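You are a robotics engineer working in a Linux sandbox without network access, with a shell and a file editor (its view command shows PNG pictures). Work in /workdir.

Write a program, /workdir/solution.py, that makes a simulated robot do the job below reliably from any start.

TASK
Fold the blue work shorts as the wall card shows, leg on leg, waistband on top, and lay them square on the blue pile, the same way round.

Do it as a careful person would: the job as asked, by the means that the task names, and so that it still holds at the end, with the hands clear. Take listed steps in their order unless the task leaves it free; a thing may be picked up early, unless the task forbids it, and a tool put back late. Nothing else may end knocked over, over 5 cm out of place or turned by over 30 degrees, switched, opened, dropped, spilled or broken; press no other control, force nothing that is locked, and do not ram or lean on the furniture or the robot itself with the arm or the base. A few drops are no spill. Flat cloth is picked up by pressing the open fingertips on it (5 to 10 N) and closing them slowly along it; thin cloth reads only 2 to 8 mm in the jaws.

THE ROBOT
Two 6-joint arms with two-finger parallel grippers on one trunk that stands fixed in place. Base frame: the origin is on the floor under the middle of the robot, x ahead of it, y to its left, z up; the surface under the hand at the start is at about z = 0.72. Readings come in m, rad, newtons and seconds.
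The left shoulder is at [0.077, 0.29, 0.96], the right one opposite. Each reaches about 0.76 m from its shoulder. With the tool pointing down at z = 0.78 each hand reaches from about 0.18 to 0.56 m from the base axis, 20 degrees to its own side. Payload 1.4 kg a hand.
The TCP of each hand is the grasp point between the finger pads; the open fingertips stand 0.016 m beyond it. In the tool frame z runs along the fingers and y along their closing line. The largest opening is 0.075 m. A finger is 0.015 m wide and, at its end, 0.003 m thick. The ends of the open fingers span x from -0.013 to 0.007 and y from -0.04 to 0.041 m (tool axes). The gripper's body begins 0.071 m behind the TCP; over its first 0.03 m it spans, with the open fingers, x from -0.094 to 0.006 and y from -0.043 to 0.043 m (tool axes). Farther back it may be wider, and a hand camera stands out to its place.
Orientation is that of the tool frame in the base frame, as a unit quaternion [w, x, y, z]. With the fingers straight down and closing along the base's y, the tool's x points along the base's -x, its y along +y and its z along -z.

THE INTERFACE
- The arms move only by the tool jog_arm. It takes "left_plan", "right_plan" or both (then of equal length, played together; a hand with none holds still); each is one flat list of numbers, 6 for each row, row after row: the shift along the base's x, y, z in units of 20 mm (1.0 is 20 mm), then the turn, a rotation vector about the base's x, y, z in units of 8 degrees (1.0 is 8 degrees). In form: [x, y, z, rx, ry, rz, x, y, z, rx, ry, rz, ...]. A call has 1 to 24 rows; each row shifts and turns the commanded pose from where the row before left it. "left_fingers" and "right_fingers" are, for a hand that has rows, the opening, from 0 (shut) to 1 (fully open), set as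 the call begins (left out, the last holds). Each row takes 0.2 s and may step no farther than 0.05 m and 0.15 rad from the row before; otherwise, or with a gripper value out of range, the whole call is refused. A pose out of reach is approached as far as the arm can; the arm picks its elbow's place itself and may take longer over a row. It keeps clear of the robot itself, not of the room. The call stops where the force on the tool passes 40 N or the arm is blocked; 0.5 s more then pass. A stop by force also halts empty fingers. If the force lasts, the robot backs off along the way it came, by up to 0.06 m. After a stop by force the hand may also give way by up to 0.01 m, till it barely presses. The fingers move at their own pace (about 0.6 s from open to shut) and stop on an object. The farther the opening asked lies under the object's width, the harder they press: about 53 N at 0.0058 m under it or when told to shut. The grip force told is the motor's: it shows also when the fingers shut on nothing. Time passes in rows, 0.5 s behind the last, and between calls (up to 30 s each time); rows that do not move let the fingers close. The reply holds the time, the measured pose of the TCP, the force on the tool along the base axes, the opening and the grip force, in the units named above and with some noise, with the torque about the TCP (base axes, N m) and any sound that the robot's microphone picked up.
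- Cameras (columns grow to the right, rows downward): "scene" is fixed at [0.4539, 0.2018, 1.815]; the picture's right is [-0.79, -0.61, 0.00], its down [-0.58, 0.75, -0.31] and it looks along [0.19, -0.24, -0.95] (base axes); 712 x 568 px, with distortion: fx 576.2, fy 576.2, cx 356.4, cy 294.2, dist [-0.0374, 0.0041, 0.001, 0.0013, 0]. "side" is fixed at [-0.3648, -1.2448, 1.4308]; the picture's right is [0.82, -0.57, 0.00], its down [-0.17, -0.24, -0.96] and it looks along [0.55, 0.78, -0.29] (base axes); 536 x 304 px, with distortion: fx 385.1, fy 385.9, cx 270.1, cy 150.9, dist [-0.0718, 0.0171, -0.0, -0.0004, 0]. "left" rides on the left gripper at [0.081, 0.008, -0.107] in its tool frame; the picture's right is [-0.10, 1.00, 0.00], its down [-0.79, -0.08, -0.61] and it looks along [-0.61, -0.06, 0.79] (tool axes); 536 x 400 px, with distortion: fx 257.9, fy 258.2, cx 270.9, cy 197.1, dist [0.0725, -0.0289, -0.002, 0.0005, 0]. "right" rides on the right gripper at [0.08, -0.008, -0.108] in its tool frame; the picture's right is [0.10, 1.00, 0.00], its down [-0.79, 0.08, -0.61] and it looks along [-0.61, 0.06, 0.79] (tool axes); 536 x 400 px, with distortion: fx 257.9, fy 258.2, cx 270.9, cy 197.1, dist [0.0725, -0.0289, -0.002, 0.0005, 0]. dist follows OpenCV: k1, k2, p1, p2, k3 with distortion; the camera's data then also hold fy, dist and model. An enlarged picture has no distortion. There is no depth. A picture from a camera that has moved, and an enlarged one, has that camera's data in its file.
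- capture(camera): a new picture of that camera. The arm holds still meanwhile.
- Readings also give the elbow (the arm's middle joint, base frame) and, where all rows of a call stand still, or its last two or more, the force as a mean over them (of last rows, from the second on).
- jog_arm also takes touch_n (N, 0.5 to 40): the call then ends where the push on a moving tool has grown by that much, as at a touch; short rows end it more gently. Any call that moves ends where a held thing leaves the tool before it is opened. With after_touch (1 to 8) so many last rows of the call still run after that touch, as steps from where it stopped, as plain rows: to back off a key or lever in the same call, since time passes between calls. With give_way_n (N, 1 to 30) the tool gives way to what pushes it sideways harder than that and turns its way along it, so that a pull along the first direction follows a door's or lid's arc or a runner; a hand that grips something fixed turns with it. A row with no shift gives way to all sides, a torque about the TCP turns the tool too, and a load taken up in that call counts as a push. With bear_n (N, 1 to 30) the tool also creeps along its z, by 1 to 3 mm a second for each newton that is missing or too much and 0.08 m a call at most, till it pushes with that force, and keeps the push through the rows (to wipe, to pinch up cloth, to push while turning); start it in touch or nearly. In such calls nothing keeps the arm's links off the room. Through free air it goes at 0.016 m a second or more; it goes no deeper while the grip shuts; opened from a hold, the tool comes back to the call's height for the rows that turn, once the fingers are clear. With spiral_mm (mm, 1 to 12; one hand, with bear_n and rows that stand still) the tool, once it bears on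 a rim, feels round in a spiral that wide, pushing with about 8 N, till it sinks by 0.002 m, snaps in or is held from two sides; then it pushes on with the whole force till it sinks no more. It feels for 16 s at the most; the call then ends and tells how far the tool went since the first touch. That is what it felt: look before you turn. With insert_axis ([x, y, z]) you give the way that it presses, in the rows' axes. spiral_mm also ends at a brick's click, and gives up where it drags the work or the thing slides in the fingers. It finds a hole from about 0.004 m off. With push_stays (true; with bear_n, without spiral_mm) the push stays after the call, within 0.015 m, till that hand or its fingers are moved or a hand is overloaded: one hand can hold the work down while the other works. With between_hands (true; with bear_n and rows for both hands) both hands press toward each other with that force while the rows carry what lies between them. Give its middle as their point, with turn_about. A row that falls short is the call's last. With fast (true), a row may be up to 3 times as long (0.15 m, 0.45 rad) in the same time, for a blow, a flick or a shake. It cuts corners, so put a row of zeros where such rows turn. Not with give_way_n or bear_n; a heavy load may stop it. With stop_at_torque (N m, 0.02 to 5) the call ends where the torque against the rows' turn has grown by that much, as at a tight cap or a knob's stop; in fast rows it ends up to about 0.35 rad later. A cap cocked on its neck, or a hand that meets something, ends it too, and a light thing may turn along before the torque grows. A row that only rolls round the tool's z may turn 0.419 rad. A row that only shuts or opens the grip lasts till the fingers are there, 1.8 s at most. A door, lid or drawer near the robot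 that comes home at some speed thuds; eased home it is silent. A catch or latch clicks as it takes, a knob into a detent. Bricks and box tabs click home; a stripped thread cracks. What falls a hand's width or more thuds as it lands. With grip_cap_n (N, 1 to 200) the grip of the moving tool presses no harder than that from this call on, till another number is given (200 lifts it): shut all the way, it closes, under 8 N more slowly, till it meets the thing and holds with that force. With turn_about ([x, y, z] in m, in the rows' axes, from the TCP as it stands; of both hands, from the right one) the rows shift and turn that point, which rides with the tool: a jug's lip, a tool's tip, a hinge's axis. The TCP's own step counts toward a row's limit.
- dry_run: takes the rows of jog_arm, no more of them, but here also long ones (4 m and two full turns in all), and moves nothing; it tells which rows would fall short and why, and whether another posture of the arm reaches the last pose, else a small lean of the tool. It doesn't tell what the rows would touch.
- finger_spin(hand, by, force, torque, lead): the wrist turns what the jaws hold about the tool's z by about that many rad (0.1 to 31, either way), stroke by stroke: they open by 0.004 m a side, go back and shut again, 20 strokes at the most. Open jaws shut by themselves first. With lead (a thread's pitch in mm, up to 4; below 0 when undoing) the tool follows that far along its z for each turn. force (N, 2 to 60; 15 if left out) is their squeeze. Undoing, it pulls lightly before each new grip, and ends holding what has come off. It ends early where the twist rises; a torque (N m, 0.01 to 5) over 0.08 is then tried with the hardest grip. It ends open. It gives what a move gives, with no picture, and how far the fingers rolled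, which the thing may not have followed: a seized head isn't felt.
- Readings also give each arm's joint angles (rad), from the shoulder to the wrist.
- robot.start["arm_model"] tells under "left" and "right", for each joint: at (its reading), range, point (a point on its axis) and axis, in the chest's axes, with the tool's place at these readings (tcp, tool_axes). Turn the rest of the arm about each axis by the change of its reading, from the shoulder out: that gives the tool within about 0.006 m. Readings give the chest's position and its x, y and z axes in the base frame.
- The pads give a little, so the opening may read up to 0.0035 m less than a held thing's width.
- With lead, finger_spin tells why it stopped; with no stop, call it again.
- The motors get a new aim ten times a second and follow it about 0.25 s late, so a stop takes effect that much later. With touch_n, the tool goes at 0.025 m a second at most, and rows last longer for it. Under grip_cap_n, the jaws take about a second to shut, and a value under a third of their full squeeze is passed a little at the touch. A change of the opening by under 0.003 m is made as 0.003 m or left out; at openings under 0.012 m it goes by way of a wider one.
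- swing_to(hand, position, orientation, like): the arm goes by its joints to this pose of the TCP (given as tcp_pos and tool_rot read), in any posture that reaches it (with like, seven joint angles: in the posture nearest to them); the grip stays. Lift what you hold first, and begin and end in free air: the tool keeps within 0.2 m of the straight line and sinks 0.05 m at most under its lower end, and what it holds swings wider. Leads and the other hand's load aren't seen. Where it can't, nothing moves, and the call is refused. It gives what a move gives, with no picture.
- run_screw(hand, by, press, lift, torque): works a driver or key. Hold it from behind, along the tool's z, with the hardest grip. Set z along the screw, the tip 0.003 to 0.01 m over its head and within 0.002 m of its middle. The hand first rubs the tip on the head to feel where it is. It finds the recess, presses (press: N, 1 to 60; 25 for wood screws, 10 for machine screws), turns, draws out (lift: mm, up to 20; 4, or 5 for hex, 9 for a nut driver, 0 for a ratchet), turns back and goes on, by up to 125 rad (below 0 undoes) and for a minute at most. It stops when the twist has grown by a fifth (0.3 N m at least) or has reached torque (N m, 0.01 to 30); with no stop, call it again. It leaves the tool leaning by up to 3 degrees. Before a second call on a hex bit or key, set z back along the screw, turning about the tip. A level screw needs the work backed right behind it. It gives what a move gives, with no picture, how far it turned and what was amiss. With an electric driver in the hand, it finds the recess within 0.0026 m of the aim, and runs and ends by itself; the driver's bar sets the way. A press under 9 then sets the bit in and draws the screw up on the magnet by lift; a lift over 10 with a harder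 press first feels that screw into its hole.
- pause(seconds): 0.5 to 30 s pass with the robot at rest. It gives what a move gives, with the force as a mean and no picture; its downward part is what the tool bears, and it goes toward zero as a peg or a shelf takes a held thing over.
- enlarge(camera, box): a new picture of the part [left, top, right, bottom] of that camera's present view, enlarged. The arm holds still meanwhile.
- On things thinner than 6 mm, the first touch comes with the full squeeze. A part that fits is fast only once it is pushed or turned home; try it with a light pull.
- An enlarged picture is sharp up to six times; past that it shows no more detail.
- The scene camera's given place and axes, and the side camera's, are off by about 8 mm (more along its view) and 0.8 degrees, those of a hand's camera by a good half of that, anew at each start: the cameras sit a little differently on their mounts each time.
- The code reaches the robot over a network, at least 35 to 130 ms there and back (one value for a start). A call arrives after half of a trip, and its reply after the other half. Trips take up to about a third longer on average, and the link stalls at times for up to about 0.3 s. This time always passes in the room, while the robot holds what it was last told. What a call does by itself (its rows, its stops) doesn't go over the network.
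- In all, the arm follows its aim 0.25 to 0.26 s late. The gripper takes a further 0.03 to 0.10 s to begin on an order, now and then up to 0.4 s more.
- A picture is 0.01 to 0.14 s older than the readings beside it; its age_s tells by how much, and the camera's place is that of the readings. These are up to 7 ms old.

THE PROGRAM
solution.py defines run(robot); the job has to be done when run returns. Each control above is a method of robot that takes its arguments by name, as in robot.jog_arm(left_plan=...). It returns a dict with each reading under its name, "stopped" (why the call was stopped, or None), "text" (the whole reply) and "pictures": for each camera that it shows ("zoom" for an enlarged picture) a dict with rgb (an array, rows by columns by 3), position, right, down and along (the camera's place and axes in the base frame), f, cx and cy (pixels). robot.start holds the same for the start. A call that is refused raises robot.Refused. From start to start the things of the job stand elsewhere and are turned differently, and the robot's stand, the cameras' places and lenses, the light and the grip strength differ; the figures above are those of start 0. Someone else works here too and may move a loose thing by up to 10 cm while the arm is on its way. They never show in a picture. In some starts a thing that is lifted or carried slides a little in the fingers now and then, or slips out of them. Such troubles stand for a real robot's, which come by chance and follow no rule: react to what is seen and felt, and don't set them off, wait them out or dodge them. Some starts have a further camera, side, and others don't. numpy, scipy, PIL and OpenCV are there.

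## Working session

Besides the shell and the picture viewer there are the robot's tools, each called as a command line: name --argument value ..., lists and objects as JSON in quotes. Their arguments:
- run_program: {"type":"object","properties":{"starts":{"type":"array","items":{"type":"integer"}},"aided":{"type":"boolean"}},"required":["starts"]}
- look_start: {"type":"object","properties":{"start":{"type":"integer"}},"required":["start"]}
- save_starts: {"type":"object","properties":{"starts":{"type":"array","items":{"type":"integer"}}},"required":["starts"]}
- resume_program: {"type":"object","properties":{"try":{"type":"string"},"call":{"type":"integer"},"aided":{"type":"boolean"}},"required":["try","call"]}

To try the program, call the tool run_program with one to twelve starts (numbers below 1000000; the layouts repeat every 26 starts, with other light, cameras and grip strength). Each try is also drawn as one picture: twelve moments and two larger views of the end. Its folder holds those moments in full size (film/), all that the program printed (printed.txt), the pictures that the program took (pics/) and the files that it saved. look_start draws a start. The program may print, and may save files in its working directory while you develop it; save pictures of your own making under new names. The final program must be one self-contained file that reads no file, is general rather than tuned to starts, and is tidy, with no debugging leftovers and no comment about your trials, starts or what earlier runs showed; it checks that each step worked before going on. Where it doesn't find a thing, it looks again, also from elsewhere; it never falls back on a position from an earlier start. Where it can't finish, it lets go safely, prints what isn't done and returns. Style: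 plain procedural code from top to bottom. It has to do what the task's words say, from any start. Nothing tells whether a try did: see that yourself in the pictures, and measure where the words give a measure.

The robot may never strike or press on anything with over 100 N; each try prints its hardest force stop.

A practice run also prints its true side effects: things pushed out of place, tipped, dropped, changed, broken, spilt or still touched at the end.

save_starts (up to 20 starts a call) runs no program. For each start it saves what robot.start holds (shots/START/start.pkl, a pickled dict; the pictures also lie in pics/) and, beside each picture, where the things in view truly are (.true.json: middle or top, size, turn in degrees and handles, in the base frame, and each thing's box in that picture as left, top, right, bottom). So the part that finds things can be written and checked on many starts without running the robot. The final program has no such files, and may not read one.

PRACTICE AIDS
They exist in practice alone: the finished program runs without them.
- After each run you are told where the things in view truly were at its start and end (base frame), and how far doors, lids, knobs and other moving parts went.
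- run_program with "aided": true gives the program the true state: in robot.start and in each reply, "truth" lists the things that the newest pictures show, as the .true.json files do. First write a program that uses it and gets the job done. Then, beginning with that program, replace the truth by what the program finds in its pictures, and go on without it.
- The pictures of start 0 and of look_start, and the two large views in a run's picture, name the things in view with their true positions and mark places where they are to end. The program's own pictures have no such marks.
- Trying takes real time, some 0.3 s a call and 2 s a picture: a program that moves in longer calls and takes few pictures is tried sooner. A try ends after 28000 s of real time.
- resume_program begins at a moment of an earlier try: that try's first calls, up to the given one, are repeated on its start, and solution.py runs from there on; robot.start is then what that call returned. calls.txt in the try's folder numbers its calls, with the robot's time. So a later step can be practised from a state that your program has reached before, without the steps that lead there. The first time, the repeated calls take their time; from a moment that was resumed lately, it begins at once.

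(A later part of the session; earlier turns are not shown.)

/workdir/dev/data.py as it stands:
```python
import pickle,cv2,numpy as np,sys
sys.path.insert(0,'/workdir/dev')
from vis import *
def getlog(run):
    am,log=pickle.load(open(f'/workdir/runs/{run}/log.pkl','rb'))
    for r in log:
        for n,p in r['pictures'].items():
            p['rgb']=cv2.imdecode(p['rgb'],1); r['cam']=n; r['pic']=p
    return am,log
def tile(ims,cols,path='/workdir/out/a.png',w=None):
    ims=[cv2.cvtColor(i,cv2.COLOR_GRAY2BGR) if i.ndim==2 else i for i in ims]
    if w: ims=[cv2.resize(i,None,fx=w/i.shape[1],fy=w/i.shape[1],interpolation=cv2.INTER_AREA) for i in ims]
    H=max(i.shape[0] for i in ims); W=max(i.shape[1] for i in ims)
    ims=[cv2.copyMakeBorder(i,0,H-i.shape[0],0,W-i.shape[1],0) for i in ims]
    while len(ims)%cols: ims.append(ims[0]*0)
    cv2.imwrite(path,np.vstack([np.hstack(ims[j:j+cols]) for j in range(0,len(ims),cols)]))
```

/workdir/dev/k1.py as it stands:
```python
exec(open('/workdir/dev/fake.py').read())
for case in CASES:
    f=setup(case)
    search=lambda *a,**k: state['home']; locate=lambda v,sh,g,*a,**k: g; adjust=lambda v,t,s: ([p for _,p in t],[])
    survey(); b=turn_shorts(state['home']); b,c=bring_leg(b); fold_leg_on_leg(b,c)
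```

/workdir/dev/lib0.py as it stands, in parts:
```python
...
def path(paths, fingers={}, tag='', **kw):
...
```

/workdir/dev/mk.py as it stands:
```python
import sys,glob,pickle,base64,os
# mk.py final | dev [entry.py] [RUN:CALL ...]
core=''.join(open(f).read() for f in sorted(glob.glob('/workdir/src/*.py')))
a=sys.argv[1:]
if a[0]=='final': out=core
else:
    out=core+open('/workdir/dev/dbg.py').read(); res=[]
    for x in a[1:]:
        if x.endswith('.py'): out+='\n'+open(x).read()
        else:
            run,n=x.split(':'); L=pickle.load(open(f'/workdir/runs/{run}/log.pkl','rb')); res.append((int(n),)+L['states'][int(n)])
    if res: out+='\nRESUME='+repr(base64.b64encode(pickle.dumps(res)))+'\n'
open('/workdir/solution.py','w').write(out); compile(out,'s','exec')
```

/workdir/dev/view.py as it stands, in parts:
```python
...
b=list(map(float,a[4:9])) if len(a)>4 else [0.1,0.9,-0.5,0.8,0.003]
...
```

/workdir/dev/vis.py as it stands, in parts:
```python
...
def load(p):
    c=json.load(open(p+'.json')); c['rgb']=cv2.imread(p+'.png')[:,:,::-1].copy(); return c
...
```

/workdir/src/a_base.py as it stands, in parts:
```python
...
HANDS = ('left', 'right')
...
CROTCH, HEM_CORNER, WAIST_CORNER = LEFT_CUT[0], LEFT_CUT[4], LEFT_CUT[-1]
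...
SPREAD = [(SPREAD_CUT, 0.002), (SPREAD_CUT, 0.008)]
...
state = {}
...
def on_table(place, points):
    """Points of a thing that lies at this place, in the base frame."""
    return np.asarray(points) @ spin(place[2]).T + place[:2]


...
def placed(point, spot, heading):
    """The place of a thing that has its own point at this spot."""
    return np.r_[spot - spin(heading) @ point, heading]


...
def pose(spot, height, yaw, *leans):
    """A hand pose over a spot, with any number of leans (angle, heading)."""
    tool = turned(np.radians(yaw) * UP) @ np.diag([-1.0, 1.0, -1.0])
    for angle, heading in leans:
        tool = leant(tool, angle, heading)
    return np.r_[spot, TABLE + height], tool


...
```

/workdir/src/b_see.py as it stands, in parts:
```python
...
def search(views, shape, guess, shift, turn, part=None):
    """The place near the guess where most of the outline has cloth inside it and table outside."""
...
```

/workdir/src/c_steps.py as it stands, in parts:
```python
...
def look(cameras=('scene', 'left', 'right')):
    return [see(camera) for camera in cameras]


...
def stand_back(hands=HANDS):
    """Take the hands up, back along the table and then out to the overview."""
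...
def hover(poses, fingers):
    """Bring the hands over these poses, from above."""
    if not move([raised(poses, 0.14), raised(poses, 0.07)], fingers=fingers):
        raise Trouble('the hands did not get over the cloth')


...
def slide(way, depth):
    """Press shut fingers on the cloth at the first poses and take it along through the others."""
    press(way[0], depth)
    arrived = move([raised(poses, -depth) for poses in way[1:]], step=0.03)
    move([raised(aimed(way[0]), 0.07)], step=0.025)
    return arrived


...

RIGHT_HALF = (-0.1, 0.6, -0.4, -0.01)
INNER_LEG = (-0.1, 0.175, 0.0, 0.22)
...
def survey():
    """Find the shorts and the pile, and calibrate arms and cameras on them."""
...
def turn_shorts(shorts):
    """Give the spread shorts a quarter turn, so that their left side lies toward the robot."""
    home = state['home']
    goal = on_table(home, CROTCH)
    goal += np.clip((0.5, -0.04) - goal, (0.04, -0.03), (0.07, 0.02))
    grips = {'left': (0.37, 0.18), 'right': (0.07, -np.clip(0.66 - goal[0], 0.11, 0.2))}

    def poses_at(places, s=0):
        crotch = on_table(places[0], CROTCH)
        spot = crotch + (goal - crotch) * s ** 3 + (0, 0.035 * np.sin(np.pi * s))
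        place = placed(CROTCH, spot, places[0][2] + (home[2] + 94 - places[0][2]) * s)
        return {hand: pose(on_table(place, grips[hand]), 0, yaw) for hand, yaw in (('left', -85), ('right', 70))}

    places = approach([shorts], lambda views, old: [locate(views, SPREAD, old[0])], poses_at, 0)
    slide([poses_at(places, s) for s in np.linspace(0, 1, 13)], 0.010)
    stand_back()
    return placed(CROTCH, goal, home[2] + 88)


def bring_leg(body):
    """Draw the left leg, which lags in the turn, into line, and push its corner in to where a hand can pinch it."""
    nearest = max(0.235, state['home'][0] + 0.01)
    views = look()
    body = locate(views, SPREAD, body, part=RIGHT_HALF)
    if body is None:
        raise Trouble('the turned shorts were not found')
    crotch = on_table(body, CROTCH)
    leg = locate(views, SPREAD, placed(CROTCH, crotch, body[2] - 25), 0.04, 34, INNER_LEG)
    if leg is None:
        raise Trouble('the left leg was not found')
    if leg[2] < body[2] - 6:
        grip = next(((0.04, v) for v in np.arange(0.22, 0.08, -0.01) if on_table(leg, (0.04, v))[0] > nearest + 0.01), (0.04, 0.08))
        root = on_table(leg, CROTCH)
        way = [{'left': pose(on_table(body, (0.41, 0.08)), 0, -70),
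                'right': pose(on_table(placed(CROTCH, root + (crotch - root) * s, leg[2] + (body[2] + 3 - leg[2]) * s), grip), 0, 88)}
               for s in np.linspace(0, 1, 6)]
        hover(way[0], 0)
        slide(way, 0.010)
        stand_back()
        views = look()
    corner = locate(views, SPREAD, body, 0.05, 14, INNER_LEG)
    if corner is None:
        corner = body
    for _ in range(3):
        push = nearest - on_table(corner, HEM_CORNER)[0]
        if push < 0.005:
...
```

```bash
cd /workdir; ls -la --time-style=full-iso runs/019_start0 solution.py | head -20; cat runs/019_start0/calls.txt | tail -12 | cut -c1-150; python3 -c "
import pickle
s=pickle.load(open('shots/8/start.pkl','rb')); print(s.keys())"; cat dev/lay2.py | head -30
```

```text
-rw-r--r-- 1 agent agent 35695 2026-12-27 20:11:40.849749815 +0000 solution.py

runs/019_start0:
total 8444
drwxr-xr-x  4 agent agent    4096 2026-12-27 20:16:56.103128447 +0000 .
drwxr-xr-x 31 agent agent    4096 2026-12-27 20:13:14.851138383 +0000 ..
-rw-r--r--  1 agent agent     624 1970-01-01 00:00:00.000000000 +0000 calls.txt
drwxr-xr-x  2 agent agent    4096 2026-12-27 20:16:56.087128447 +0000 film
-rw-r--r--  1 agent agent  984001 1970-01-01 00:00:00.000000000 +0000 film.png
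-rw-r--r--  1 agent agent 7586769 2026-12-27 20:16:45.599128918 +0000 log.pkl
-rw-r--r--  1 agent agent    4695 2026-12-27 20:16:45.587128919 +0000 log.txt
drwxr-xr-x  2 agent agent    4096 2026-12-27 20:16:45.415697931 +0000 pics
-rw-r--r--  1 agent agent     454 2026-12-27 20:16:45.587128919 +0000 printed.txt
-rw-r--r--  1 agent agent   35695 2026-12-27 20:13:10.859581397 +0000 solution.py
25 31.1 s jog_arm
26 33.9 s jog_arm
27 34.0 s capture
28 34.1 s capture
29 34.1 s capture
30 36.3 s jog_arm
31 41.8 s jog_arm
32 43.2 s jog_arm
33 46.6 s jog_arm
34 46.6 s capture
35 46.8 s capture
36 46.8 s capture
dict_keys(['stopped', 'text', 't', 'left_tcp_pos', 'left_tool_rot', 'left_wrist_force', 'left_wrist_torque', 'left_width', 'left_grasp_force', 'left_joint angles', 'left_elbow', 'right_tcp_pos', 'right_tool_rot', 'right_wrist_force', 'right_wrist_torque', 'right_width', 'right_grasp_force', 'right_joint angles', 'right_elbow', 'chest position', 'chest axes', 'pictures', 'arm_model'])
import sys; sys.path.insert(0,'/workdir/dev')
from data import *; from seg import *
import glob,json
ims=[]
for s in range(20):
    st=pickle.load(open(f'shots/{s}/start.pkl','rb'))
    ts=[t for f in glob.glob(f'shots/{s}/**/*.true.json',recursive=True) for t in (lambda j: j if isinstance(j,list) else j.get('things',j))(json.load(open(f)))]
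    sh=[t for t in ts if 'own_corners' in t][0]; H,th=tframe(sh)
    pl=[t for t in ts if 'folded' in t['name'] and t['centre'][2]>0.74]
    rel=(np.array(pl[0]['centre'][:2])-H)@R2(th) if pl else None
    print(s,H.round(3),round(np.degrees(th),1),None if rel is None else (rel.round(3),round(pl[0]['yaw']+90-np.degrees(th),1)),list(st['pictures']))
    p=st['pictures']['scene']
    o=ortho(p,z=0.72,x=(H[0]-0.15,H[0]+0.7),y=(H[1]-0.45,H[1]+0.85),res=0.0036,grid=False,gain=1.6)
    for u in(0,0.6): cv2.line(o,(0,int((0.7-u)/0.0036)),(400,int((0.7-u)/0.0036)),(0,255,255),1)
    for v in(-0.34,0.755): cv2.line(o,(int((0.85-v)/0.0036),0),(int((0.85-v)/0.0036),400),(0,255,255),1)
    cv2.putText(o,str(s),(3,14),0,0.5,(0,0,255),1); ims.append(o)
tile(ims,5)
```

save_starts --starts '[26,52,78,104,130,31,57,83,109,135,41,67,93,45,71,97]'

```text
shots/26: start.pkl, pics/000_scene.true.json, pics/000_right.true.json, pics/000_left.true.json, pics/000_side.true.json
shots/52: start.pkl, pics/000_scene.true.json, pics/000_right.true.json, pics/000_left.true.json, pics/000_side.true.json
shots/78: start.pkl, pics/000_scene.true.json, pics/000_right.true.json, pics/000_left.true.json, pics/000_side.true.json
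shots/104: start.pkl, pics/000_scene.true.json, pics/000_right.true.json, pics/000_left.true.json, pics/000_side.true.json
shots/130: start.pkl, pics/000_scene.true.json, pics/000_right.true.json, pics/000_left.true.json, pics/000_side.true.json
shots/31: start.pkl, pics/000_scene.true.json, pics/000_right.true.json, pics/000_left.true.json, pics/000_side.true.json
shots/57: start.pkl, pics/000_scene.true.json, pics/000_right.true.json, pics/000_left.true.json, pics/000_side.true.json
shots/83: start.pkl, pics/000_scene.true.json, pics/000_right.true.json, pics/000_left.true.json, pics/000_side.true.json
shots/109: start.pkl, pics/000_scene.true.json, pics/000_right.true.json, pics/000_left.true.json, pics/000_side.true.json
shots/135: start.pkl, pics/000_scene.true.json, pics/000_right.true.json, pics/000_left.true.json, pics/000_side.true.json
shots/41: start.pkl, pics/000_scene.true.json, pics/000_right.true.json, pics/000_left.true.json, pics/000_side.true.json
shots/67: start.pkl, pics/000_scene.true.json, pics/000_right.true.json, pics/000_left.true.json, pics/000_side.true.json
shots/93: start.pkl, pics/000_scene.true.json, pics/000_right.true.json, pics/000_left.true.json, pics/000_side.true.json
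shots/45: start.pkl, pics/000_scene.true.json, pics/000_right.true.json, pics/000_left.true.json, pics/000_side.true.json
shots/71: start.pkl, pics/000_scene.true.json, pics/000_right.true.json, pics/000_left.true.json, pics/000_side.true.json
shots/97: start.pkl, pics/000_scene.true.json, pics/000_right.true.json, pics/000_left.true.json, pics/000_side.true.json
```

```bash
cd /workdir && python3 - <<'E'
s=open('dev/mk.py').read()
s=s.replace("    for x in a[1:]:","""    kf='/workdir/dev/keys.pkl'; K=pickle.load(open(kf,'rb')) if os.path.exists(kf) else {}
    for d in os.listdir('/workdir/shots'):
        if int(d) not in K: st=pickle.load(open(f'/workdir/shots/{d}/start.pkl','rb')); K[int(d)]=st['left_joint angles']+st['right_joint angles']+st['left_wrist_force']+st['right_wrist_force']+list(st['pictures']['scene']['position'])
    pickle.dump(K,open(kf,'wb')); K={k:[round(float(x),3) for x in v] for k,v in K.items()}
    out+=f'''
KEYS={K}
def start_number():
    st=state['robot'].start; v=np.r_[st['left_joint angles'],st['right_joint angles'],st['left_wrist_force'],st['right_wrist_force'],st['pictures']['scene']['position']]
    return min(KEYS,key=lambda k:(np.abs(v-KEYS[k])*np.r_[[1]*14,[0.002]*6,[1]*3]).sum())
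'''
    for x in a[1:]:""")
open('dev/mk.py','w').write(s)
E
cat > dev/x1.py <<'E'
def stroke(place0, goal, a1, grips, yaws, depth=0.010, bow=0.035, p=3):
    def poses_at(s):
        crotch = on_table(place0, CROTCH)
        spot = crotch + (goal - crotch) * s ** p + (0, bow * np.sin(np.pi * s))
        place = placed(CROTCH, spot, place0[2] + (a1 - place0[2]) * s)
        return {hand: pose(on_table(place, grips[hand]), 0, yaws[hand][0]+(yaws[hand][1]-yaws[hand][0])*s) for hand in HANDS}
    hover(poses_at(0),0)
    slide([poses_at(s) for s in np.linspace(0, 1, 13)], depth)
def entry():
    n=start_number(); k=n//26; print('start',n,'variant',k)
    survey(); home=state['home']; K=on_table(home,CROTCH)
    goal=np.r_[min(K[0]+0.07,0.47),K[1]+np.clip(-0.04-K[1],-0.03,0.02)]
    Y={'left':(-125,-45),'right':(-60,30)}
    if k==0: stroke(home,goal,home[2]+94,{'left':(0.37,0.18),'right':(0.07,-0.21)},Y)
    if k==1: stroke(home,goal,home[2]+94,{'left':(0.37,0.18),'right':(0.14,-0.21)},Y)
    if k==2: stroke(home,goal,home[2]+94,{'left':(0.28,0.21),'right':(0.10,-0.21)},Y)
    if k==3: stroke(home,goal,home[2]+94,{'left':(0.44,0.13),'right':(0.10,-0.21)},Y)
    if k==4: stroke(home,goal,home[2]+94,{'left':(0.37,0.18),'right':(0.07,-0.21)},Y,depth=0.004)
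    if k==5:
        mid=np.r_[min(K[0]+0.04,0.47),K[1]+0.02]
        stroke(home,mid,home[2]+38,{'left':(0.13,0.22),'right':(0.27,-0.21)},{'left':(-100,-65),'right':(-20,18)},bow=0,p=1)
        stand_back(); v=look(); b=search(v,SPREAD,placed(CROTCH,mid,home[2]+33),0.08,20,(0.2,0.6,-0.4,0.4))
        stroke(b,goal,home[2]+94,{'left':(0.40,0.16),'right':(0.07,-0.21)},{'left':(-110,-55),'right':(-20,35)},bow=0.01,p=2)
    stand_back(); look()
E
python3 dev/mk.py dev dev/x1.py
```

```text
(no output)
```

run_program --starts '[0,26,52,78,104,130,5,31,57,83,109,135]' --aided true

```text
start 0: the program ran to its end; ended at 50 s after 33 calls; force stops 0; side effects: none; picture: runs/021_start0/film.png
truly, at the start (base frame, m): blue work shorts middle [0.415, -0.03, 0.723], its own corners (two of the hem, then the upper outer ends) [[0.185, 0.293, 0.727], [0.169, -0.341, 0.727], [0.651, -0.234, 0.727], [0.661, 0.158, 0.731]], the middle of its top edge [0.657, -0.036, 0.722], 100% lying open
truly, at the end (base frame, m): blue work shorts middle [0.425, 0.011, 0.724], its own corners (two of the hem, then the upper outer ends) [[0.117, -0.044, 0.634], [0.755, -0.191, 0.722], [0.657, 0.173, 0.725], [0.272, 0.255, 0.73]], the middle of its top edge [0.463, 0.215, 0.722], 85% lying open; 22 mm equal elbow middle [0.574, -0.542, 1.048], turned -161.0 degrees; 22 mm equal elbow middle [0.525, -0.605, 1.048], turned -12.0 degrees
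start 0 variant 0
shorts err [-2.202 -0.789  0.195] pile err in frame [-1.911  1.203 -0.396]

start 26: the program ran to its end; ended at 51 s after 33 calls; force stops 0; side effects: none; picture: runs/021_start26/film.png
truly, at the start (base frame, m): blue work shorts middle [0.415, -0.03, 0.723], its own corners (two of the hem, then the upper outer ends) [[0.185, 0.293, 0.727], [0.169, -0.341, 0.727], [0.651, -0.234, 0.727], [0.661, 0.158, 0.731]], the middle of its top edge [0.657, -0.036, 0.722], 100% lying open
truly, at the end (base frame, m): blue work shorts middle [0.437, 0.042, 0.723], its own corners (two of the hem, then the upper outer ends) [[0.11, -0.044, 0.662], [0.741, -0.228, 0.723], [0.646, 0.25, 0.725], [0.253, 0.262, 0.73]], the middle of its top edge [0.448, 0.256, 0.722], 92% lying open; folded blue work shorts middle [0.408, 0.53, 0.744], turned -83.0 degrees
start 26 variant 1
shorts err [-2.626 -2.903  0.06 ] pile err in frame [ 0.52   1.259 -0.66 ]

start 52: the program ran to its end; ended at 50 s after 33 calls; force stops 0; side effects: none; picture: runs/021_start52/film.png
truly, at the start (base frame, m): blue work shorts middle [0.415, -0.03, 0.723], its own corners (two of the hem, then the upper outer ends) [[0.185, 0.293, 0.727], [0.169, -0.341, 0.727], [0.651, -0.234, 0.727], [0.661, 0.158, 0.731]], the middle of its top edge [0.657, -0.036, 0.722], 100% lying open; folded blue work shorts middle [0.408, 0.53, 0.744], turned -83.0 degrees; folded blue work shorts middle [0.39, 0.53, 0.728], turned -86.0 degrees
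truly, at the end (base frame, m): blue work shorts middle [0.424, 0.017, 0.723], its own corners (two of the hem, then the upper outer ends) [[0.121, 0.03, 0.618], [0.688, -0.253, 0.722], [0.695, 0.114, 0.725], [0.346, 0.297, 0.73]], the middle of its top edge [0.519, 0.207, 0.722], 86% lying open
start 52 variant 2
shorts err [-1.789 -1.098  0.152] pile err in frame [-1.913  1.232 -0.151]
# 28 slide False ["left hand out of reach, approached as far as the arm can: row 21 (row 21: the arm would meet the robot's body; short by 0.007 m and 0.017 rad)"]

start 78: the program ran to its end; ended at 51 s after 33 calls; force stops 0; side effects: none; picture: runs/021_start78/film.png
truly, at the start (base frame, m): blue work shorts middle [0.415, -0.03, 0.723], its own corners (two of the hem, then the upper outer ends) [[0.185, 0.293, 0.727], [0.169, -0.341, 0.727], [0.651, -0.234, 0.727], [0.661, 0.158, 0.731]], the middle of its top edge [0.657, -0.036, 0.722], 100% lying open; 22 mm equal elbow middle [0.504, -0.546, 1.048], turned -106.0 degrees
truly, at the end (base frame, m): blue work shorts middle [0.444, 0.056, 0.724], its own corners (two of the hem, then the upper outer ends) [[0.107, 0.054, 0.668], [0.733, -0.238, 0.723], [0.649, 0.246, 0.726], [0.262, 0.262, 0.727]], the middle of its top edge [0.454, 0.256, 0.722], 88% lying open; 22 mm equal elbow middle [0.504, -0.546, 1.048], turned -106.0 degrees; 22 mm equal elbow middle [0.574, -0.542, 1.048], turned -161.0 degrees; 22 mm equal elbow middle [0.525, -0.605, 1.048], turned -12.0 degrees
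start 78 variant 3
shorts err [-1.914 -1.061  0.002] pile err in frame [-1.978  0.997 -0.681]

start 104: the program ran to its end; ended at 57 s after 34 calls; force stops 0; side effects: none; picture: runs/021_start104/film.png
truly, at the start (base frame, m): blue work shorts middle [0.415, -0.03, 0.723], its own corners (two of the hem, then the upper outer ends) [[0.185, 0.293, 0.727], [0.169, -0.341, 0.727], [0.651, -0.234, 0.727], [0.661, 0.158, 0.731]], the middle of its top edge [0.657, -0.036, 0.722], 100% lying open; 22 mm equal elbow middle [0.504, -0.546, 1.048], turned -106.0 degrees; 22 mm equal elbow middle [0.574, -0.542, 1.048], turned -161.0 degrees; folded blue work shorts middle [0.408, 0.53, 0.744], turned -83.0 degrees
truly, at the end (base frame, m): blue work shorts middle [0.42, 0.027, 0.723], its own corners (two of the hem, then the upper outer ends) [[0.118, -0.057, 0.635], [0.72, -0.241, 0.723], [0.642, 0.223, 0.726], [0.251, 0.263, 0.73]], the middle of its top edge [0.445, 0.244, 0.722], 91% lying open; 22 mm equal elbow middle [0.504, -0.546, 1.048], turned -106.0 degrees; 22 mm equal elbow middle [0.574, -0.542, 1.048], turned -161.0 degrees
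start 104 variant 4
shorts err [-0.816 -1.938  0.057] pile err in frame [-0.79   2.205 -0.493]

start 130: the program ran to its end; ended at 64 s after 42 calls; force stops 0; side effects: none; picture: runs/021_start130/film.png
truly, at the start (base frame, m): blue work shorts middle [0.415, -0.03, 0.723], its own corners (two of the hem, then the upper outer ends) [[0.185, 0.293, 0.727], [0.169, -0.341, 0.727], [0.651, -0.234, 0.727], [0.661, 0.158, 0.731]], the middle of its top edge [0.657, -0.036, 0.722], 100% lying open; 22 mm equal elbow middle [0.574, -0.542, 1.048], turned -161.0 degrees
truly, at the end (base frame, m): blue work shorts middle [0.408, 0.018, 0.723], its own corners (two of the hem, then the upper outer ends) [[0.123, 0.061, 0.612], [0.6, -0.322, 0.724], [0.676, 0.138, 0.725], [0.304, 0.266, 0.729]], the middle of its top edge [0.488, 0.203, 0.722], 85% lying open; 22 mm equal elbow middle [0.574, -0.542, 1.048], turned -161.0 degrees; parts bin middle [0.57, -0.57, 1.093], turned -90.0 degrees
start 130 variant 5
shorts err [-1.779 -2.081  0.275] pile err in frame [ 0.023  1.485 -0.598]
# 37 slide False ['stopped in row 16 (right hand): the arm was blocked (hand on something outside); the commanded pose is now the measured one']

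start 5: the program ran to its end; ended at 57 s after 34 calls; force stops 0; side effects: none; picture: runs/021_start5/film.png
truly, at the start (base frame, m): blue work shorts middle [0.548, 0.026, 0.723], its own corners (two of the hem, then the upper outer ends) [[0.315, 0.346, 0.727], [0.306, -0.288, 0.727], [0.787, -0.176, 0.727], [0.792, 0.217, 0.731]], the middle of its top edge [0.79, 0.022, 0.722], 100% lying open
truly, at the end (base frame, m): blue work shorts middle [0.5, 0.051, 0.723], its own corners (two of the hem, then the upper outer ends) [[0.225, 0.013, 0.6], [0.79, -0.18, 0.723], [0.749, 0.201, 0.726], [0.369, 0.303, 0.729]], the middle of its top edge [0.559, 0.254, 0.722], 84% lying open
truly, parts that move: door lever turns from 0 (shut) to 40 (open) degrees: -0 at the start, -0 to -0 on the way, -0 at the end
start 5 variant 0
shorts err [-4.485 -2.72   0.394] pile err in frame [ 0.198  6.037 -1.013]

start 31: the program ran to its end; ended at 60 s after 34 calls; force stops 0; side effects: none; picture: runs/021_start31/film.png
truly, at the start (base frame, m): blue work shorts middle [0.548, 0.026, 0.723], its own corners (two of the hem, then the upper outer ends) [[0.315, 0.346, 0.727], [0.306, -0.288, 0.727], [0.787, -0.176, 0.727], [0.792, 0.217, 0.731]], the middle of its top edge [0.79, 0.022, 0.722], 100% lying open; 22 mm equal elbow middle [0.604, -0.496, 1.048], turned -106.0 degrees
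truly, at the end (base frame, m): blue work shorts middle [0.492, 0.073, 0.723], its own corners (two of the hem, then the upper outer ends) [[0.226, -0.01, 0.611], [0.751, -0.21, 0.725], [0.716, 0.267, 0.726], [0.323, 0.298, 0.73]], the middle of its top edge [0.518, 0.283, 0.722], 87% lying open; 22 mm equal elbow middle [0.604, -0.496, 1.048], turned -106.0 degrees
truly, parts that move: door lever turns from 0 (shut) to 40 (open) degrees: -0 at the start, -0 to -0 on the way, -0 at the end
start 31 variant 1
shorts err [-5.378 -0.59   0.444] pile err in frame [ 0.628  7.265 -0.359]

start 57: the program ran to its end; ended at 60 s after 34 calls; force stops 0; side effects: none; picture: runs/021_start57/film.png
truly, at the start (base frame, m): blue work shorts middle [0.548, 0.026, 0.723], its own corners (two of the hem, then the upper outer ends) [[0.315, 0.346, 0.727], [0.306, -0.288, 0.727], [0.787, -0.176, 0.727], [0.792, 0.217, 0.731]], the middle of its top edge [0.79, 0.022, 0.722], 100% lying open
truly, at the end (base frame, m): blue work shorts middle [0.489, 0.038, 0.722], its own corners (two of the hem, then the upper outer ends) [[0.227, -0.014, 0.589], [0.796, -0.169, 0.722], [0.734, 0.189, 0.725], [0.352, 0.289, 0.729]], the middle of its top edge [0.541, 0.24, 0.722], 82% lying open
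truly, parts that move: door lever turns from 0 (shut) to 40 (open) degrees: -0 at the start, -0 to -0 on the way, -0 at the end
start 57 variant 2
shorts err [-4.35  -0.065  0.371] pile err in frame [-0.56   7.597 -0.598]

start 83: the program ran to its end; ended at 58 s after 34 calls; force stops 0; side effects: none; picture: runs/021_start83/film.png
truly, at the start (base frame, m): blue work shorts middle [0.548, 0.026, 0.723], its own corners (two of the hem, then the upper outer ends) [[0.315, 0.346, 0.727], [0.306, -0.288, 0.727], [0.787, -0.176, 0.727], [0.792, 0.217, 0.731]], the middle of its top edge [0.79, 0.022, 0.722], 100% lying open; folded blue work shorts middle [0.485, 0.569, 0.744], turned -93.0 degrees; folded blue work shorts middle [0.464, 0.572, 0.728], turned -96.0 degrees
truly, at the end (base frame, m): blue work shorts middle [0.582, 0.053, 0.725], its own corners (two of the hem, then the upper outer ends) [[0.203, 0.172, 0.692], [0.781, -0.193, 0.722], [0.86, -0.01, 0.727], [0.657, 0.326, 0.729]], the middle of its top edge [0.761, 0.159, 0.722], 85% lying open
truly, parts that move: door lever turns from 0 (shut) to 40 (open) degrees: -0 at the start, -0 to -0 on the way, -0 at the end
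start 83 variant 3
shorts err [-4.453 -2.363  0.109] pile err in frame [-0.903  6.793 -0.382]

start 109: the program ran to its end; ended at 59 s after 34 calls; force stops 0; side effects: none; picture: runs/021_start109/film.png
truly, at the start (base frame, m): blue work shorts middle [0.548, 0.026, 0.723], its own corners (two of the hem, then the upper outer ends) [[0.315, 0.346, 0.727], [0.306, -0.288, 0.727], [0.787, -0.176, 0.727], [0.792, 0.217, 0.731]], the middle of its top edge [0.79, 0.022, 0.722], 100% lying open
truly, at the end (base frame, m): blue work shorts middle [0.497, 0.046, 0.723], its own corners (two of the hem, then the upper outer ends) [[0.225, 0.034, 0.596], [0.781, -0.183, 0.722], [0.753, 0.18, 0.726], [0.379, 0.302, 0.73]], the middle of its top edge [0.565, 0.242, 0.722], 82% lying open
truly, parts that move: door lever turns from 0 (shut) to 40 (open) degrees: -0 at the start, -0 to -0 on the way, -0 at the end
start 109 variant 4
shorts err [-3.105 -1.466  0.328] pile err in frame [-0.596  7.67  -0.759]

start 135: the program ran to its end; ended at 73 s after 43 calls; force stops 0; side effects: none; picture: runs/021_start135/film.png
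truly, at the start (base frame, m): blue work shorts middle [0.548, 0.026, 0.723], its own corners (two of the hem, then the upper outer ends) [[0.315, 0.346, 0.727], [0.306, -0.288, 0.727], [0.787, -0.176, 0.727], [0.792, 0.217, 0.731]], the middle of its top edge [0.79, 0.022, 0.722], 100% lying open
truly, at the end (base frame, m): blue work shorts middle [0.479, 0.081, 0.721], its own corners (two of the hem, then the upper outer ends) [[0.228, 0.008, 0.59], [0.783, -0.17, 0.722], [0.69, 0.275, 0.726], [0.297, 0.297, 0.729]], the middle of its top edge [0.493, 0.287, 0.722], 84% lying open
truly, parts that move: door lever turns from 0 (shut) to 40 (open) degrees: -0 at the start, -0 to -0 on the way, -0 at the end
start 135 variant 5
shorts err [-4.588 -3.06   0.056] pile err in frame [-2.167  6.799 -0.12 ]
# 29 slide False []
# 30 slide False []
# 38 slide False []
# 39 slide False []
```

```bash
cd /workdir && python3 dev/view.py 021_start0,021_start26,021_start52,021_start78,021_start104,021_start130 s last1 6 0.05 0.92 -0.42 0.42 0.0027 && cp out/a.png out/b.png && python3 dev/view.py 021_start5,021_start31,021_start57,021_start83,021_start109,021_start135 s last1 6 0.05 0.92 -0.42 0.42 0.0027 && python3 -c "
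import cv2,numpy as np
cv2.imwrite('out/a.png',np.vstack([cv2.imread('out/b.png'),cv2.imread('out/a.png')]))"; grep -h "slide\|press" runs/021_start135/log.txt runs/021_start130/log.txt| cut -c1-170
```

```text
#27 press        t=47.3 l p=[0.441 0.243 0.718] e=[ 1. -0.  8.] r=[-0.  0. -0.] z=[-0. -0. -1.] F=[-4.2, 0.7, 6.0] w=0.0
#27 press        t=47.3 r p=[ 0.573 -0.187  0.732] e=[ 1.  1. 22.] r=[ 0. -0.  0.] z=[ 0.2   0.05 -0.98] F=[-1.1, -0.7, 9.4] w=0.0
#28 press        t=48.0 l p=[0.44  0.243 0.717] e=[ 1. -0.  7.] r=[-0. -0. -0.] z=[ 0. -0. -1.] F=[-3.7, -0.6, 9.0] w=0.0
#28 press        t=48.0 r p=[ 0.574 -0.188  0.732] e=[ 1.  1. 22.] r=[0. 0. 0.] z=[ 0.2   0.05 -0.98] F=[-6.1, -0.3, 6.3] w=0.0
#29 slide        t=51.8 l p=[0.332 0.182 0.719] e=[41. -1.  9.] r=[ 1. -8. -1.] z=[ 0.14  0.01 -0.99] F=[6.1, 1.3, 10.2] w=0.0
#29 slide        t=51.8 r p=[ 0.674 -0.083  0.735] e=[13. -7. 25.] r=[ 13. -39.  -1.] z=[ 0.63  0.2  -0.75] F=[0.4, -0.6, 4.1] w=0.0
#30 slide        t=53.0 l p=[0.288 0.187 0.77 ] e=[-43.   6. -19.] r=[-0.  9.  0.] z=[-0.01  0.01 -1.  ] F=[0.6, -0.2, -0.8] w=0.0
#30 slide        t=53.0 r p=[ 0.664 -0.081  0.78 ] e=[-11.   1. -25.] r=[ 1. -1.  1.] z=[ 0.63  0.22 -0.75] F=[-3.9, -1.6, 0.2] w=0.0
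#36 press        t=62.5 l p=[0.591 0.258 0.718] e=[ 3. -1.  8.] r=[-0. -1.  0.] z=[ 0.01 -0.   -1.  ] F=[6.0, -1.9, 2.3] w=0.0
#36 press        t=62.5 r p=[ 0.456 -0.218  0.729] e=[ 1.  1. 19.] r=[-0.  0. -0.] z=[-0. -0. -1.] F=[-2.5, -0.8, 10.7] w=0.0
#37 press        t=63.2 l p=[0.591 0.258 0.717] e=[ 3. -0.  7.] r=[-0. -1.  0.] z=[ 0.01 -0.   -1.  ] F=[-2.6, 0.0, 5.3] w=0.0
#37 press        t=63.2 r p=[ 0.456 -0.219  0.729] e=[ 0.  1. 19.] r=[ 0.  0. -0.] z=[-0.  0. -1.] F=[-0.8, 0.0, 7.1] w=0.0
#38 slide        t=68.1 l p=[0.337 0.203 0.719] e=[39.  9.  9.] r=[ 2. -7. -0.] z=[ 0.13  0.04 -0.99] F=[3.9, 3.0, 11.4] w=0.0
#38 slide        t=68.1 r p=[ 0.698 -0.118  0.735] e=[11. -3. 25.] r=[ 12. -43.  -1.] z=[ 0.68  0.18 -0.71] F=[-10.0, -4.0, 5.4] w=0.0
#39 slide        t=69.3 l p=[0.297 0.201 0.77 ] e=[-40.  -3. -19.] r=[-1.  8.  0.] z=[-0.    0.02 -1.  ] F=[0.3, -0.1, -1.8] w=0.0
#39 slide        t=69.3 r p=[ 0.684 -0.119  0.775] e=[-14.  -2. -30.] r=[-1.  3.  1.] z=[ 0.63  0.18 -0.75] F=[4.8, 1.3, -2.1] w=0.0
#27 press        t=40.2 l p=[0.31  0.19  0.722] e=[-0. -0. 12.] r=[ 1. -0. -0.] z=[ 0.    0.01 -1.  ] F=[-3.5, 0.0, 14.7] w=0.0
#27 press        t=40.2 r p=[ 0.442 -0.244  0.721] e=[ 2. -1. 11.] r=[ 0. -0. -0.] z=[ 0.  0. -1.] F=[-1.6, 0.6, 6.5] w=0.0
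#28 slide        t=43.5 l p=[0.253 0.139 0.723] e=[28.  9. 13.] r=[ 3. -6. -1.] z=[ 0.11  0.06 -0.99] F=[2.7, 3.2, 15.8] w=0.0
#28 slide        t=43.5 r p=[ 0.593 -0.139  0.724] e=[-2. -8. 14.] r=[-1.  1. -1.] z=[ 0.29  0.07 -0.96] F=[-10.3, -3.1, 5.2] w=0.0
#29 slide        t=44.7 l p=[0.226 0.134 0.776] e=[ 0.  4. -4.] r=[ 1.  0. -1.] z=[-0.01  0.01 -1.  ] F=[0.6, 0.1, -1.9] w=0.0
#29 slide        t=44.7 r p=[ 0.596 -0.137  0.775] e=[ 1. -6. -5.] r=[-0.  0. -1.] z=[ 0.34  0.1  -0.94] F=[7.0, 2.4, -0.8] w=0.0
#35 press        t=53.9 l p=[0.524 0.179 0.724] e=[-1.  1. 14.] r=[ 1.  0. -0.] z=[-0.    0.01 -1.  ] F=[-3.1, 0.4, 6.8] w=0.0
#35 press        t=53.9 r p=[ 0.354 -0.289  0.719] e=[-1. -1.  9.] r=[-0.  0.  0.] z=[-0. -0. -1.] F=[-2.6, -1.3, 10.2] w=0.0
#36 press        t=54.7 l p=[0.524 0.179 0.724] e=[-1.  1. 14.] r=[ 1.  0. -0.] z=[-0.    0.01 -1.  ] F=[-3.4, 1.1, 6.3] w=0.0
#36 press        t=54.7 r p=[ 0.354 -0.288  0.719] e=[-1. -1.  9.] r=[-0.  0.  0.] z=[-0.01 -0.   -1.  ] F=[-3.6, 0.3, 13.7] w=0.0
#37 slide        t=59.2 l p=[0.307 0.17  0.724] e=[43.  7. 14.] r=[ 3. -9. -2.] z=[ 0.15  0.05 -0.99] F=[0.3, 0.0, 1.9] w=0.0
#37 slide        t=59.2 r p=[ 0.517 -0.232  0.724] e=[-133.  -83.   14.] r=[-10.   1.  -1.] z=[-0.01 -0.18 -0.98] F=[-0.1, -0.6, 0.2] w=0.0
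#38 slide        t=60.4 l p=[0.301 0.17  0.791] e=[-6.  0. -3.] r=[-0.  1.  0.] z=[ 0.13  0.05 -0.99] F=[2.2, 0.3, -1.9] w=0.0
#38 slide        t=60.4 r p=[ 0.531 -0.227  0.784] e=[ 14.   5. -10.] r=[ 1. -3. -0.] z=[ 0.04 -0.16 -0.99] F=[6.5, 0.0, -1.1] w=0.0
```

View /workdir/out/a.png

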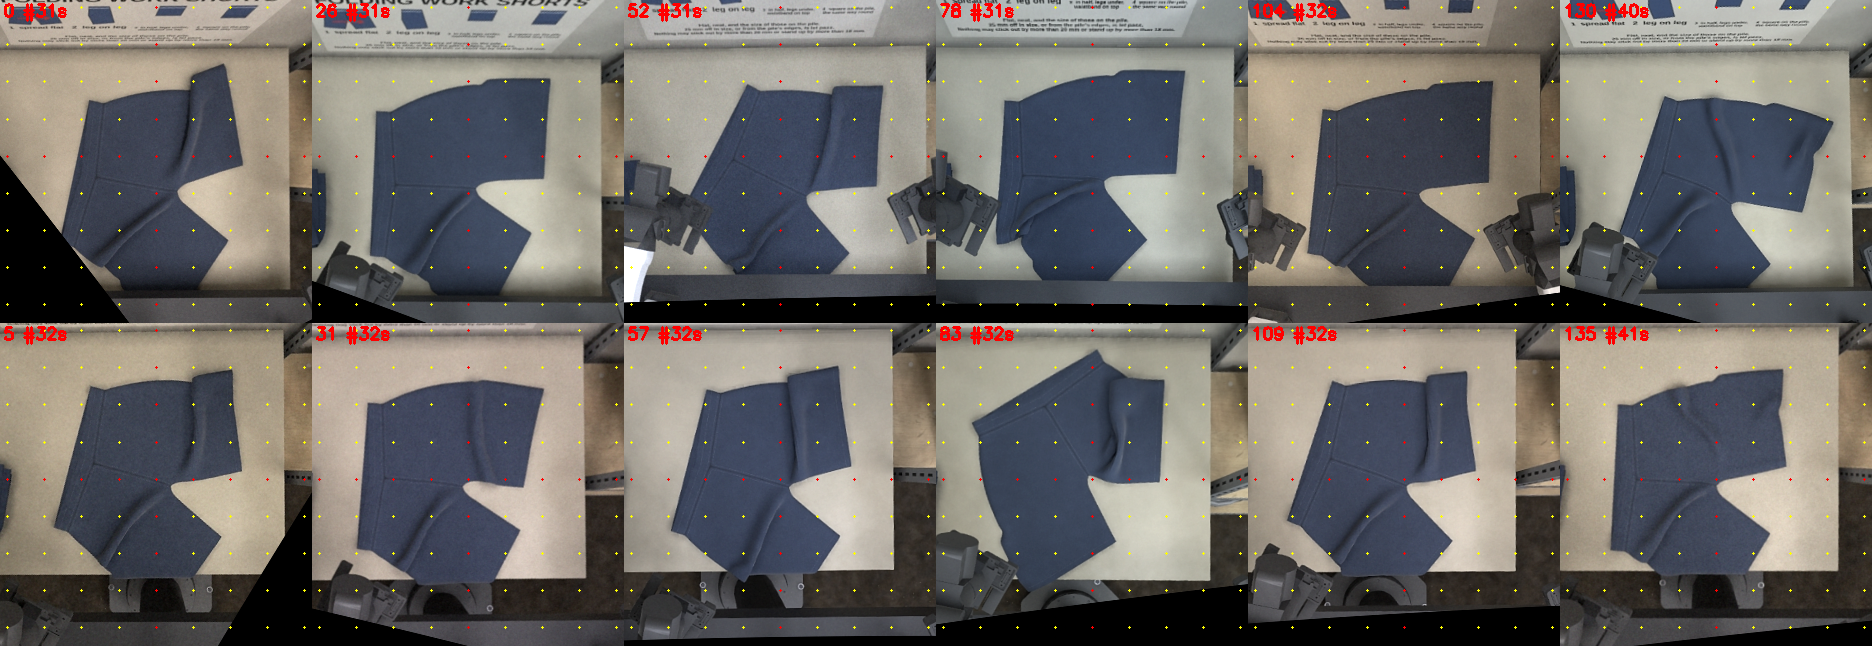

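```bash
cd /workdir && python3 dev/view.py 021_start130,021_start135 s 30-34 2 0.05 0.92 -0.42 0.52 0.0017; grep -h TRUTH runs/021_start130/log.txt runs/021_start135/log.txt
```

```text
#33 TRUTH entry [[0.101, 0.184, 0.706], [0.438, -0.388, 0.722], [0.729, -0.126, 0.725], [0.587, 0.241, 0.73]] top 0.751 centre [ 0.45  -0.017] open 0.95
#42 TRUTH entry [[0.121, 0.059, 0.612], [0.6, -0.322, 0.724], [0.673, 0.138, 0.725], [0.301, 0.265, 0.729]] top 0.759 centre [0.406 0.017] open 0.85
#34 TRUTH entry [[0.201, 0.214, 0.669], [0.52, -0.323, 0.722], [0.83, -0.023, 0.725], [0.649, 0.327, 0.73]] top 0.76 centre [0.532 0.05 ] open 0.97
#43 TRUTH entry [[0.223, 0.005, 0.59], [0.779, -0.173, 0.722], [0.685, 0.272, 0.726], [0.292, 0.294, 0.729]] top 0.758 centre [0.474 0.078] open 0.84
```

View /workdir/out/a.png

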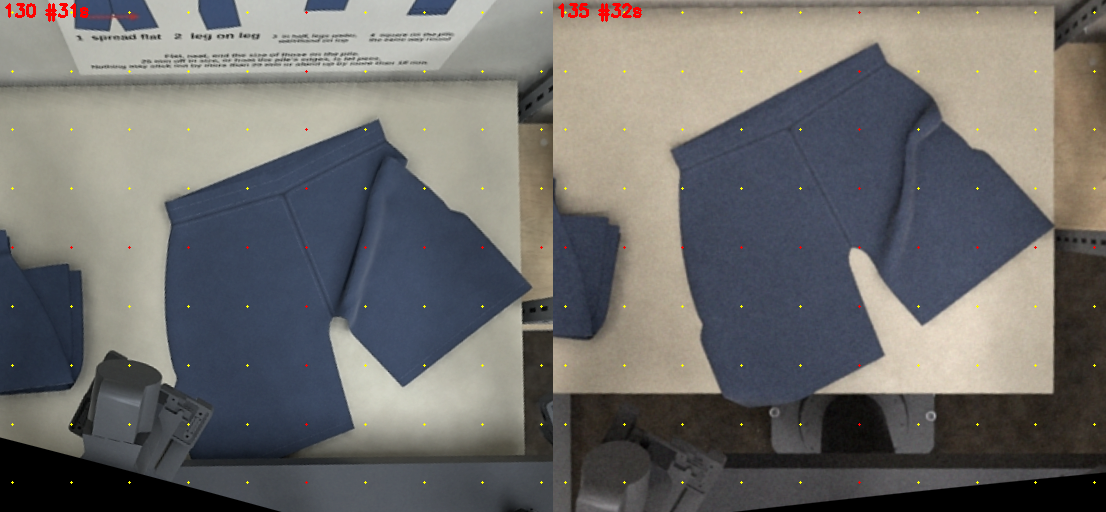

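```bash
cd /workdir && python3 - <<'E'
s=open('src/c_steps.py').read()
old=s[s.index("    goal += np.clip((0.5, -0.04)"):s.index("    def poses_at(places, s=0):")]
new='''    goal += np.clip((0.47, -0.04) - goal, (0.01, -0.03), (0.07, 0.02))
    grips = {'left': (0.37, 0.18), 'right': (0.16, -np.clip(0.67 - goal[0], 0.15, 0.21))}

'''
s=s.replace(old,new)
s=s.replace("for hand, yaw in (('left', -85), ('right', 70))}","for hand, yaw in (('left', 55 * s - 115), ('right', 90 * s))}")
s=s.replace("np.linspace(0, 1, 13)], 0.010)","np.linspace(0, 1, 13)], 0.007)")
s=s.replace("RIGHT_HALF = (-0.1, 0.6, -0.4, -0.01)","BODY = (0.22, 0.6, -0.4, 0.12)")
s=s.replace("part=RIGHT_HALF","part=BODY").replace("slide(way, 0.010)","slide(way, 0.007)")
open('src/c_steps.py','w').write(s)
E
python3 dev/k1.py && python3 dev/mk.py dev
```

```text
case (0.177, -0.025, 0.21, 0.555, 7)
case (0.18, 0.085, 0.2, 0.52, 6)
case (0.18, -0.15, 0.14, 0.5, -10)
case (0.311, 0.085, 0.27, 0.56, 4)
case (0.311, -0.15, 0.2, 0.57, 8)
```

run_program --starts '[0,5,15,19,4,7]' --aided true

```text
start 0: the program ran to its end; ended at 101 s after 74 calls; force stops 0; side effects: none; picture: runs/022_start0/film.png
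truly, at the start (base frame, m): blue work shorts middle [0.415, -0.03, 0.723], its own corners (two of the hem, then the upper outer ends) [[0.185, 0.293, 0.727], [0.169, -0.341, 0.727], [0.651, -0.234, 0.727], [0.661, 0.158, 0.731]], the middle of its top edge [0.657, -0.036, 0.722], 100% lying open
truly, at the end (base frame, m): blue work shorts middle [0.434, 0.083, 0.727], its own corners (two of the hem, then the upper outer ends) [[0.132, 0.015, 0.722], [0.725, -0.143, 0.724], [0.52, 0.305, 0.724], [0.503, 0.301, 0.736]], the middle of its top edge [0.326, 0.269, 0.726], 71% lying open; 22 mm equal elbow middle [0.574, -0.542, 1.048], turned -161.0 degrees; 22 mm equal elbow middle [0.525, -0.605, 1.048], turned -12.0 degrees; folded blue work shorts middle [0.408, 0.53, 0.744], turned -83.0 degrees; parts bin middle [0.57, -0.57, 1.093], turned -90.0 degrees
shorts err [-1.188 -0.668  0.211] pile err in frame [-2.539  1.7   -0.288]

start 5: the program ran to its end; ended at 113 s after 78 calls; force stops 0; side effects: none; picture: runs/022_start5/film.png
truly, at the start (base frame, m): blue work shorts middle [0.548, 0.026, 0.723], its own corners (two of the hem, then the upper outer ends) [[0.315, 0.346, 0.727], [0.306, -0.288, 0.727], [0.787, -0.176, 0.727], [0.792, 0.217, 0.731]], the middle of its top edge [0.79, 0.022, 0.722], 100% lying open
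truly, at the end (base frame, m): blue work shorts middle [0.467, 0.118, 0.728], its own corners (two of the hem, then the upper outer ends) [[0.204, 0.009, 0.706], [0.743, -0.11, 0.723], [0.546, 0.343, 0.725], [0.539, 0.331, 0.741]], the middle of its top edge [0.356, 0.307, 0.73], 66% lying open
truly, parts that move: door lever turns from 0 (shut) to 40 (open) degrees: -0 at the start, -0 to -0 on the way, -0 at the end
shorts err [-3.915 -2.931  0.368] pile err in frame [-0.424  4.144 -0.592]

start 15: the program ran to its end; ended at 110 s after 80 calls; force stops 0; side effects: none; picture: runs/022_start15/film.png
truly, at the start (base frame, m): blue work shorts middle [0.507, -0.14, 0.723], its own corners (two of the hem, then the upper outer ends) [[0.258, 0.168, 0.726], [0.28, -0.465, 0.726], [0.755, -0.33, 0.727], [0.741, 0.062, 0.731]], the middle of its top edge [0.749, -0.132, 0.722], 100% lying open; folded blue work shorts middle [0.392, 0.414, 0.744], turned -89.0 degrees; folded blue work shorts middle [0.372, 0.411, 0.728], turned -92.0 degrees
truly, at the end (base frame, m): blue work shorts middle [0.458, -0.015, 0.726], its own corners (two of the hem, then the upper outer ends) [[0.176, -0.125, 0.722], [0.744, -0.227, 0.725], [0.527, 0.216, 0.725], [0.516, 0.215, 0.739]], the middle of its top edge [0.336, 0.175, 0.727], 69% lying open; folded blue work shorts middle [0.392, 0.414, 0.744], turned -89.0 degrees; folded blue work shorts middle [0.372, 0.411, 0.728], turned -92.0 degrees
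shorts err [-0.605 -0.086  0.238] pile err in frame [-1.344  2.869  0.208]

start 19: the program ran to its end; ended at 107 s after 75 calls; force stops 0; side effects: none; picture: runs/022_start19/film.png
truly, at the start (base frame, m): blue work shorts middle [0.434, 0.077, 0.723], its own corners (two of the hem, then the upper outer ends) [[0.202, 0.398, 0.726], [0.191, -0.236, 0.726], [0.672, -0.126, 0.727], [0.679, 0.267, 0.731]], the middle of its top edge [0.676, 0.073, 0.722], 100% lying open; folded blue work shorts middle [0.406, 0.598, 0.744], turned -85.0 degrees; folded blue work shorts middle [0.387, 0.597, 0.728], turned -87.0 degrees
truly, at the end (base frame, m): blue work shorts middle [0.428, 0.18, 0.728], its own corners (two of the hem, then the upper outer ends) [[0.134, 0.111, 0.722], [0.726, -0.035, 0.725], [0.502, 0.404, 0.724], [0.49, 0.399, 0.736]], the middle of its top edge [0.311, 0.358, 0.729], 68% lying open; parts bin middle [0.57, -0.47, 1.093], turned -90.0 degrees
shorts err [ 2.719 -0.534  0.05 ] pile err in frame [ 0.634 -0.058  0.222]
# 54 hover True ["right hand out of reach, approached as far as the arm can: row 13 (row 13: the arm would meet the robot's body; short by 0.006 m and 0.0 rad)"]

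start 4: the program ran to its end; ended at 93 s after 63 calls; force stops 0; side effects: work shorts is still touched; picture: runs/022_start4/film.png
truly, at the start (base frame, m): blue work shorts middle [0.503, 0.071, 0.723], its own corners (two of the hem, then the upper outer ends) [[0.268, 0.39, 0.727], [0.262, -0.244, 0.726], [0.743, -0.13, 0.727], [0.746, 0.263, 0.731]], the middle of its top edge [0.745, 0.069, 0.722], 100% lying open; folded blue work shorts middle [0.471, 0.628, 0.744], turned -86.0 degrees; folded blue work shorts middle [0.452, 0.627, 0.728], turned -89.0 degrees
truly, at the end (base frame, m): blue work shorts middle [0.501, 0.099, 0.725], its own corners (two of the hem, then the upper outer ends) [[0.29, -0.161, 0.722], [0.794, -0.14, 0.723], [0.675, 0.34, 0.726], [0.302, 0.32, 0.762]], the middle of its top edge [0.477, 0.334, 0.722], 92% lying open; folded blue work shorts middle [0.471, 0.628, 0.744], turned -86.0 degrees; folded blue work shorts middle [0.452, 0.627, 0.728], turned -89.0 degrees
truly, parts that move: door lever turns from 0 (shut) to 40 (open) degrees: -0 at the start, -0 to -0 on the way, -0 at the end
shorts err [0.143 2.398 0.266] pile err in frame [-3.225  1.111 -0.281]
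# 60 fold_leg_on_leg False ['stopped in row 3 (right hand): the held thing left the tool; the commanded pose is now the measured one']
Traceback (most recent call last):
  File "solution.py", line 724, in run
    else: _run(robot)
          ~~~~^^^^^^^
  File "solution.py", line 645, in run
    strip = fold_leg_on_leg(body, corner)
  File "solution.py", line 614, in fold_leg_on_leg
    raise Trouble('the right half was not found')
<run_path>.Trouble: the right half was not found

start 7: the program ran to its end; ended at 107 s after 75 calls; force stops 0; side effects: none; picture: runs/022_start7/film.png
truly, at the start (base frame, m): blue work shorts middle [0.461, 0.01, 0.723], its own corners (two of the hem, then the upper outer ends) [[0.231, 0.332, 0.726], [0.216, -0.302, 0.726], [0.698, -0.194, 0.727], [0.706, 0.199, 0.731]], the middle of its top edge [0.703, 0.004, 0.722], 100% lying open
truly, at the end (base frame, m): blue work shorts middle [0.484, 0.036, 0.723], its own corners (two of the hem, then the upper outer ends) [[0.235, -0.206, 0.722], [0.752, -0.229, 0.723], [0.687, 0.259, 0.725], [0.293, 0.278, 0.731]], the middle of its top edge [0.488, 0.271, 0.722], 95% lying open
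truly, parts that move: door lever turns from 0 (shut) to 40 (open) degrees: -0 at the start, -0 to -0 on the way, -0 at the end
shorts err [-2.533  1.47  -0.308] pile err in frame [-1.01   2.158  0.023]
# 53 hover True ["right hand out of reach, approached as far as the arm can: row 13 (row 13: the arm would meet the robot's body; short by 0.029 m and 0.0 rad)"]
# 58 press False ["right hand out of reach, approached as far as the arm can: row 1 (row 1: the arm would meet the robot's body; short by 0.005 m and 0.0 rad)"]
# 59 press True ["right hand out of reach, approached as far as the arm can: row 1 (row 1: the arm would meet the robot's body; short by 0.012 m and 0.0 rad)"]
```

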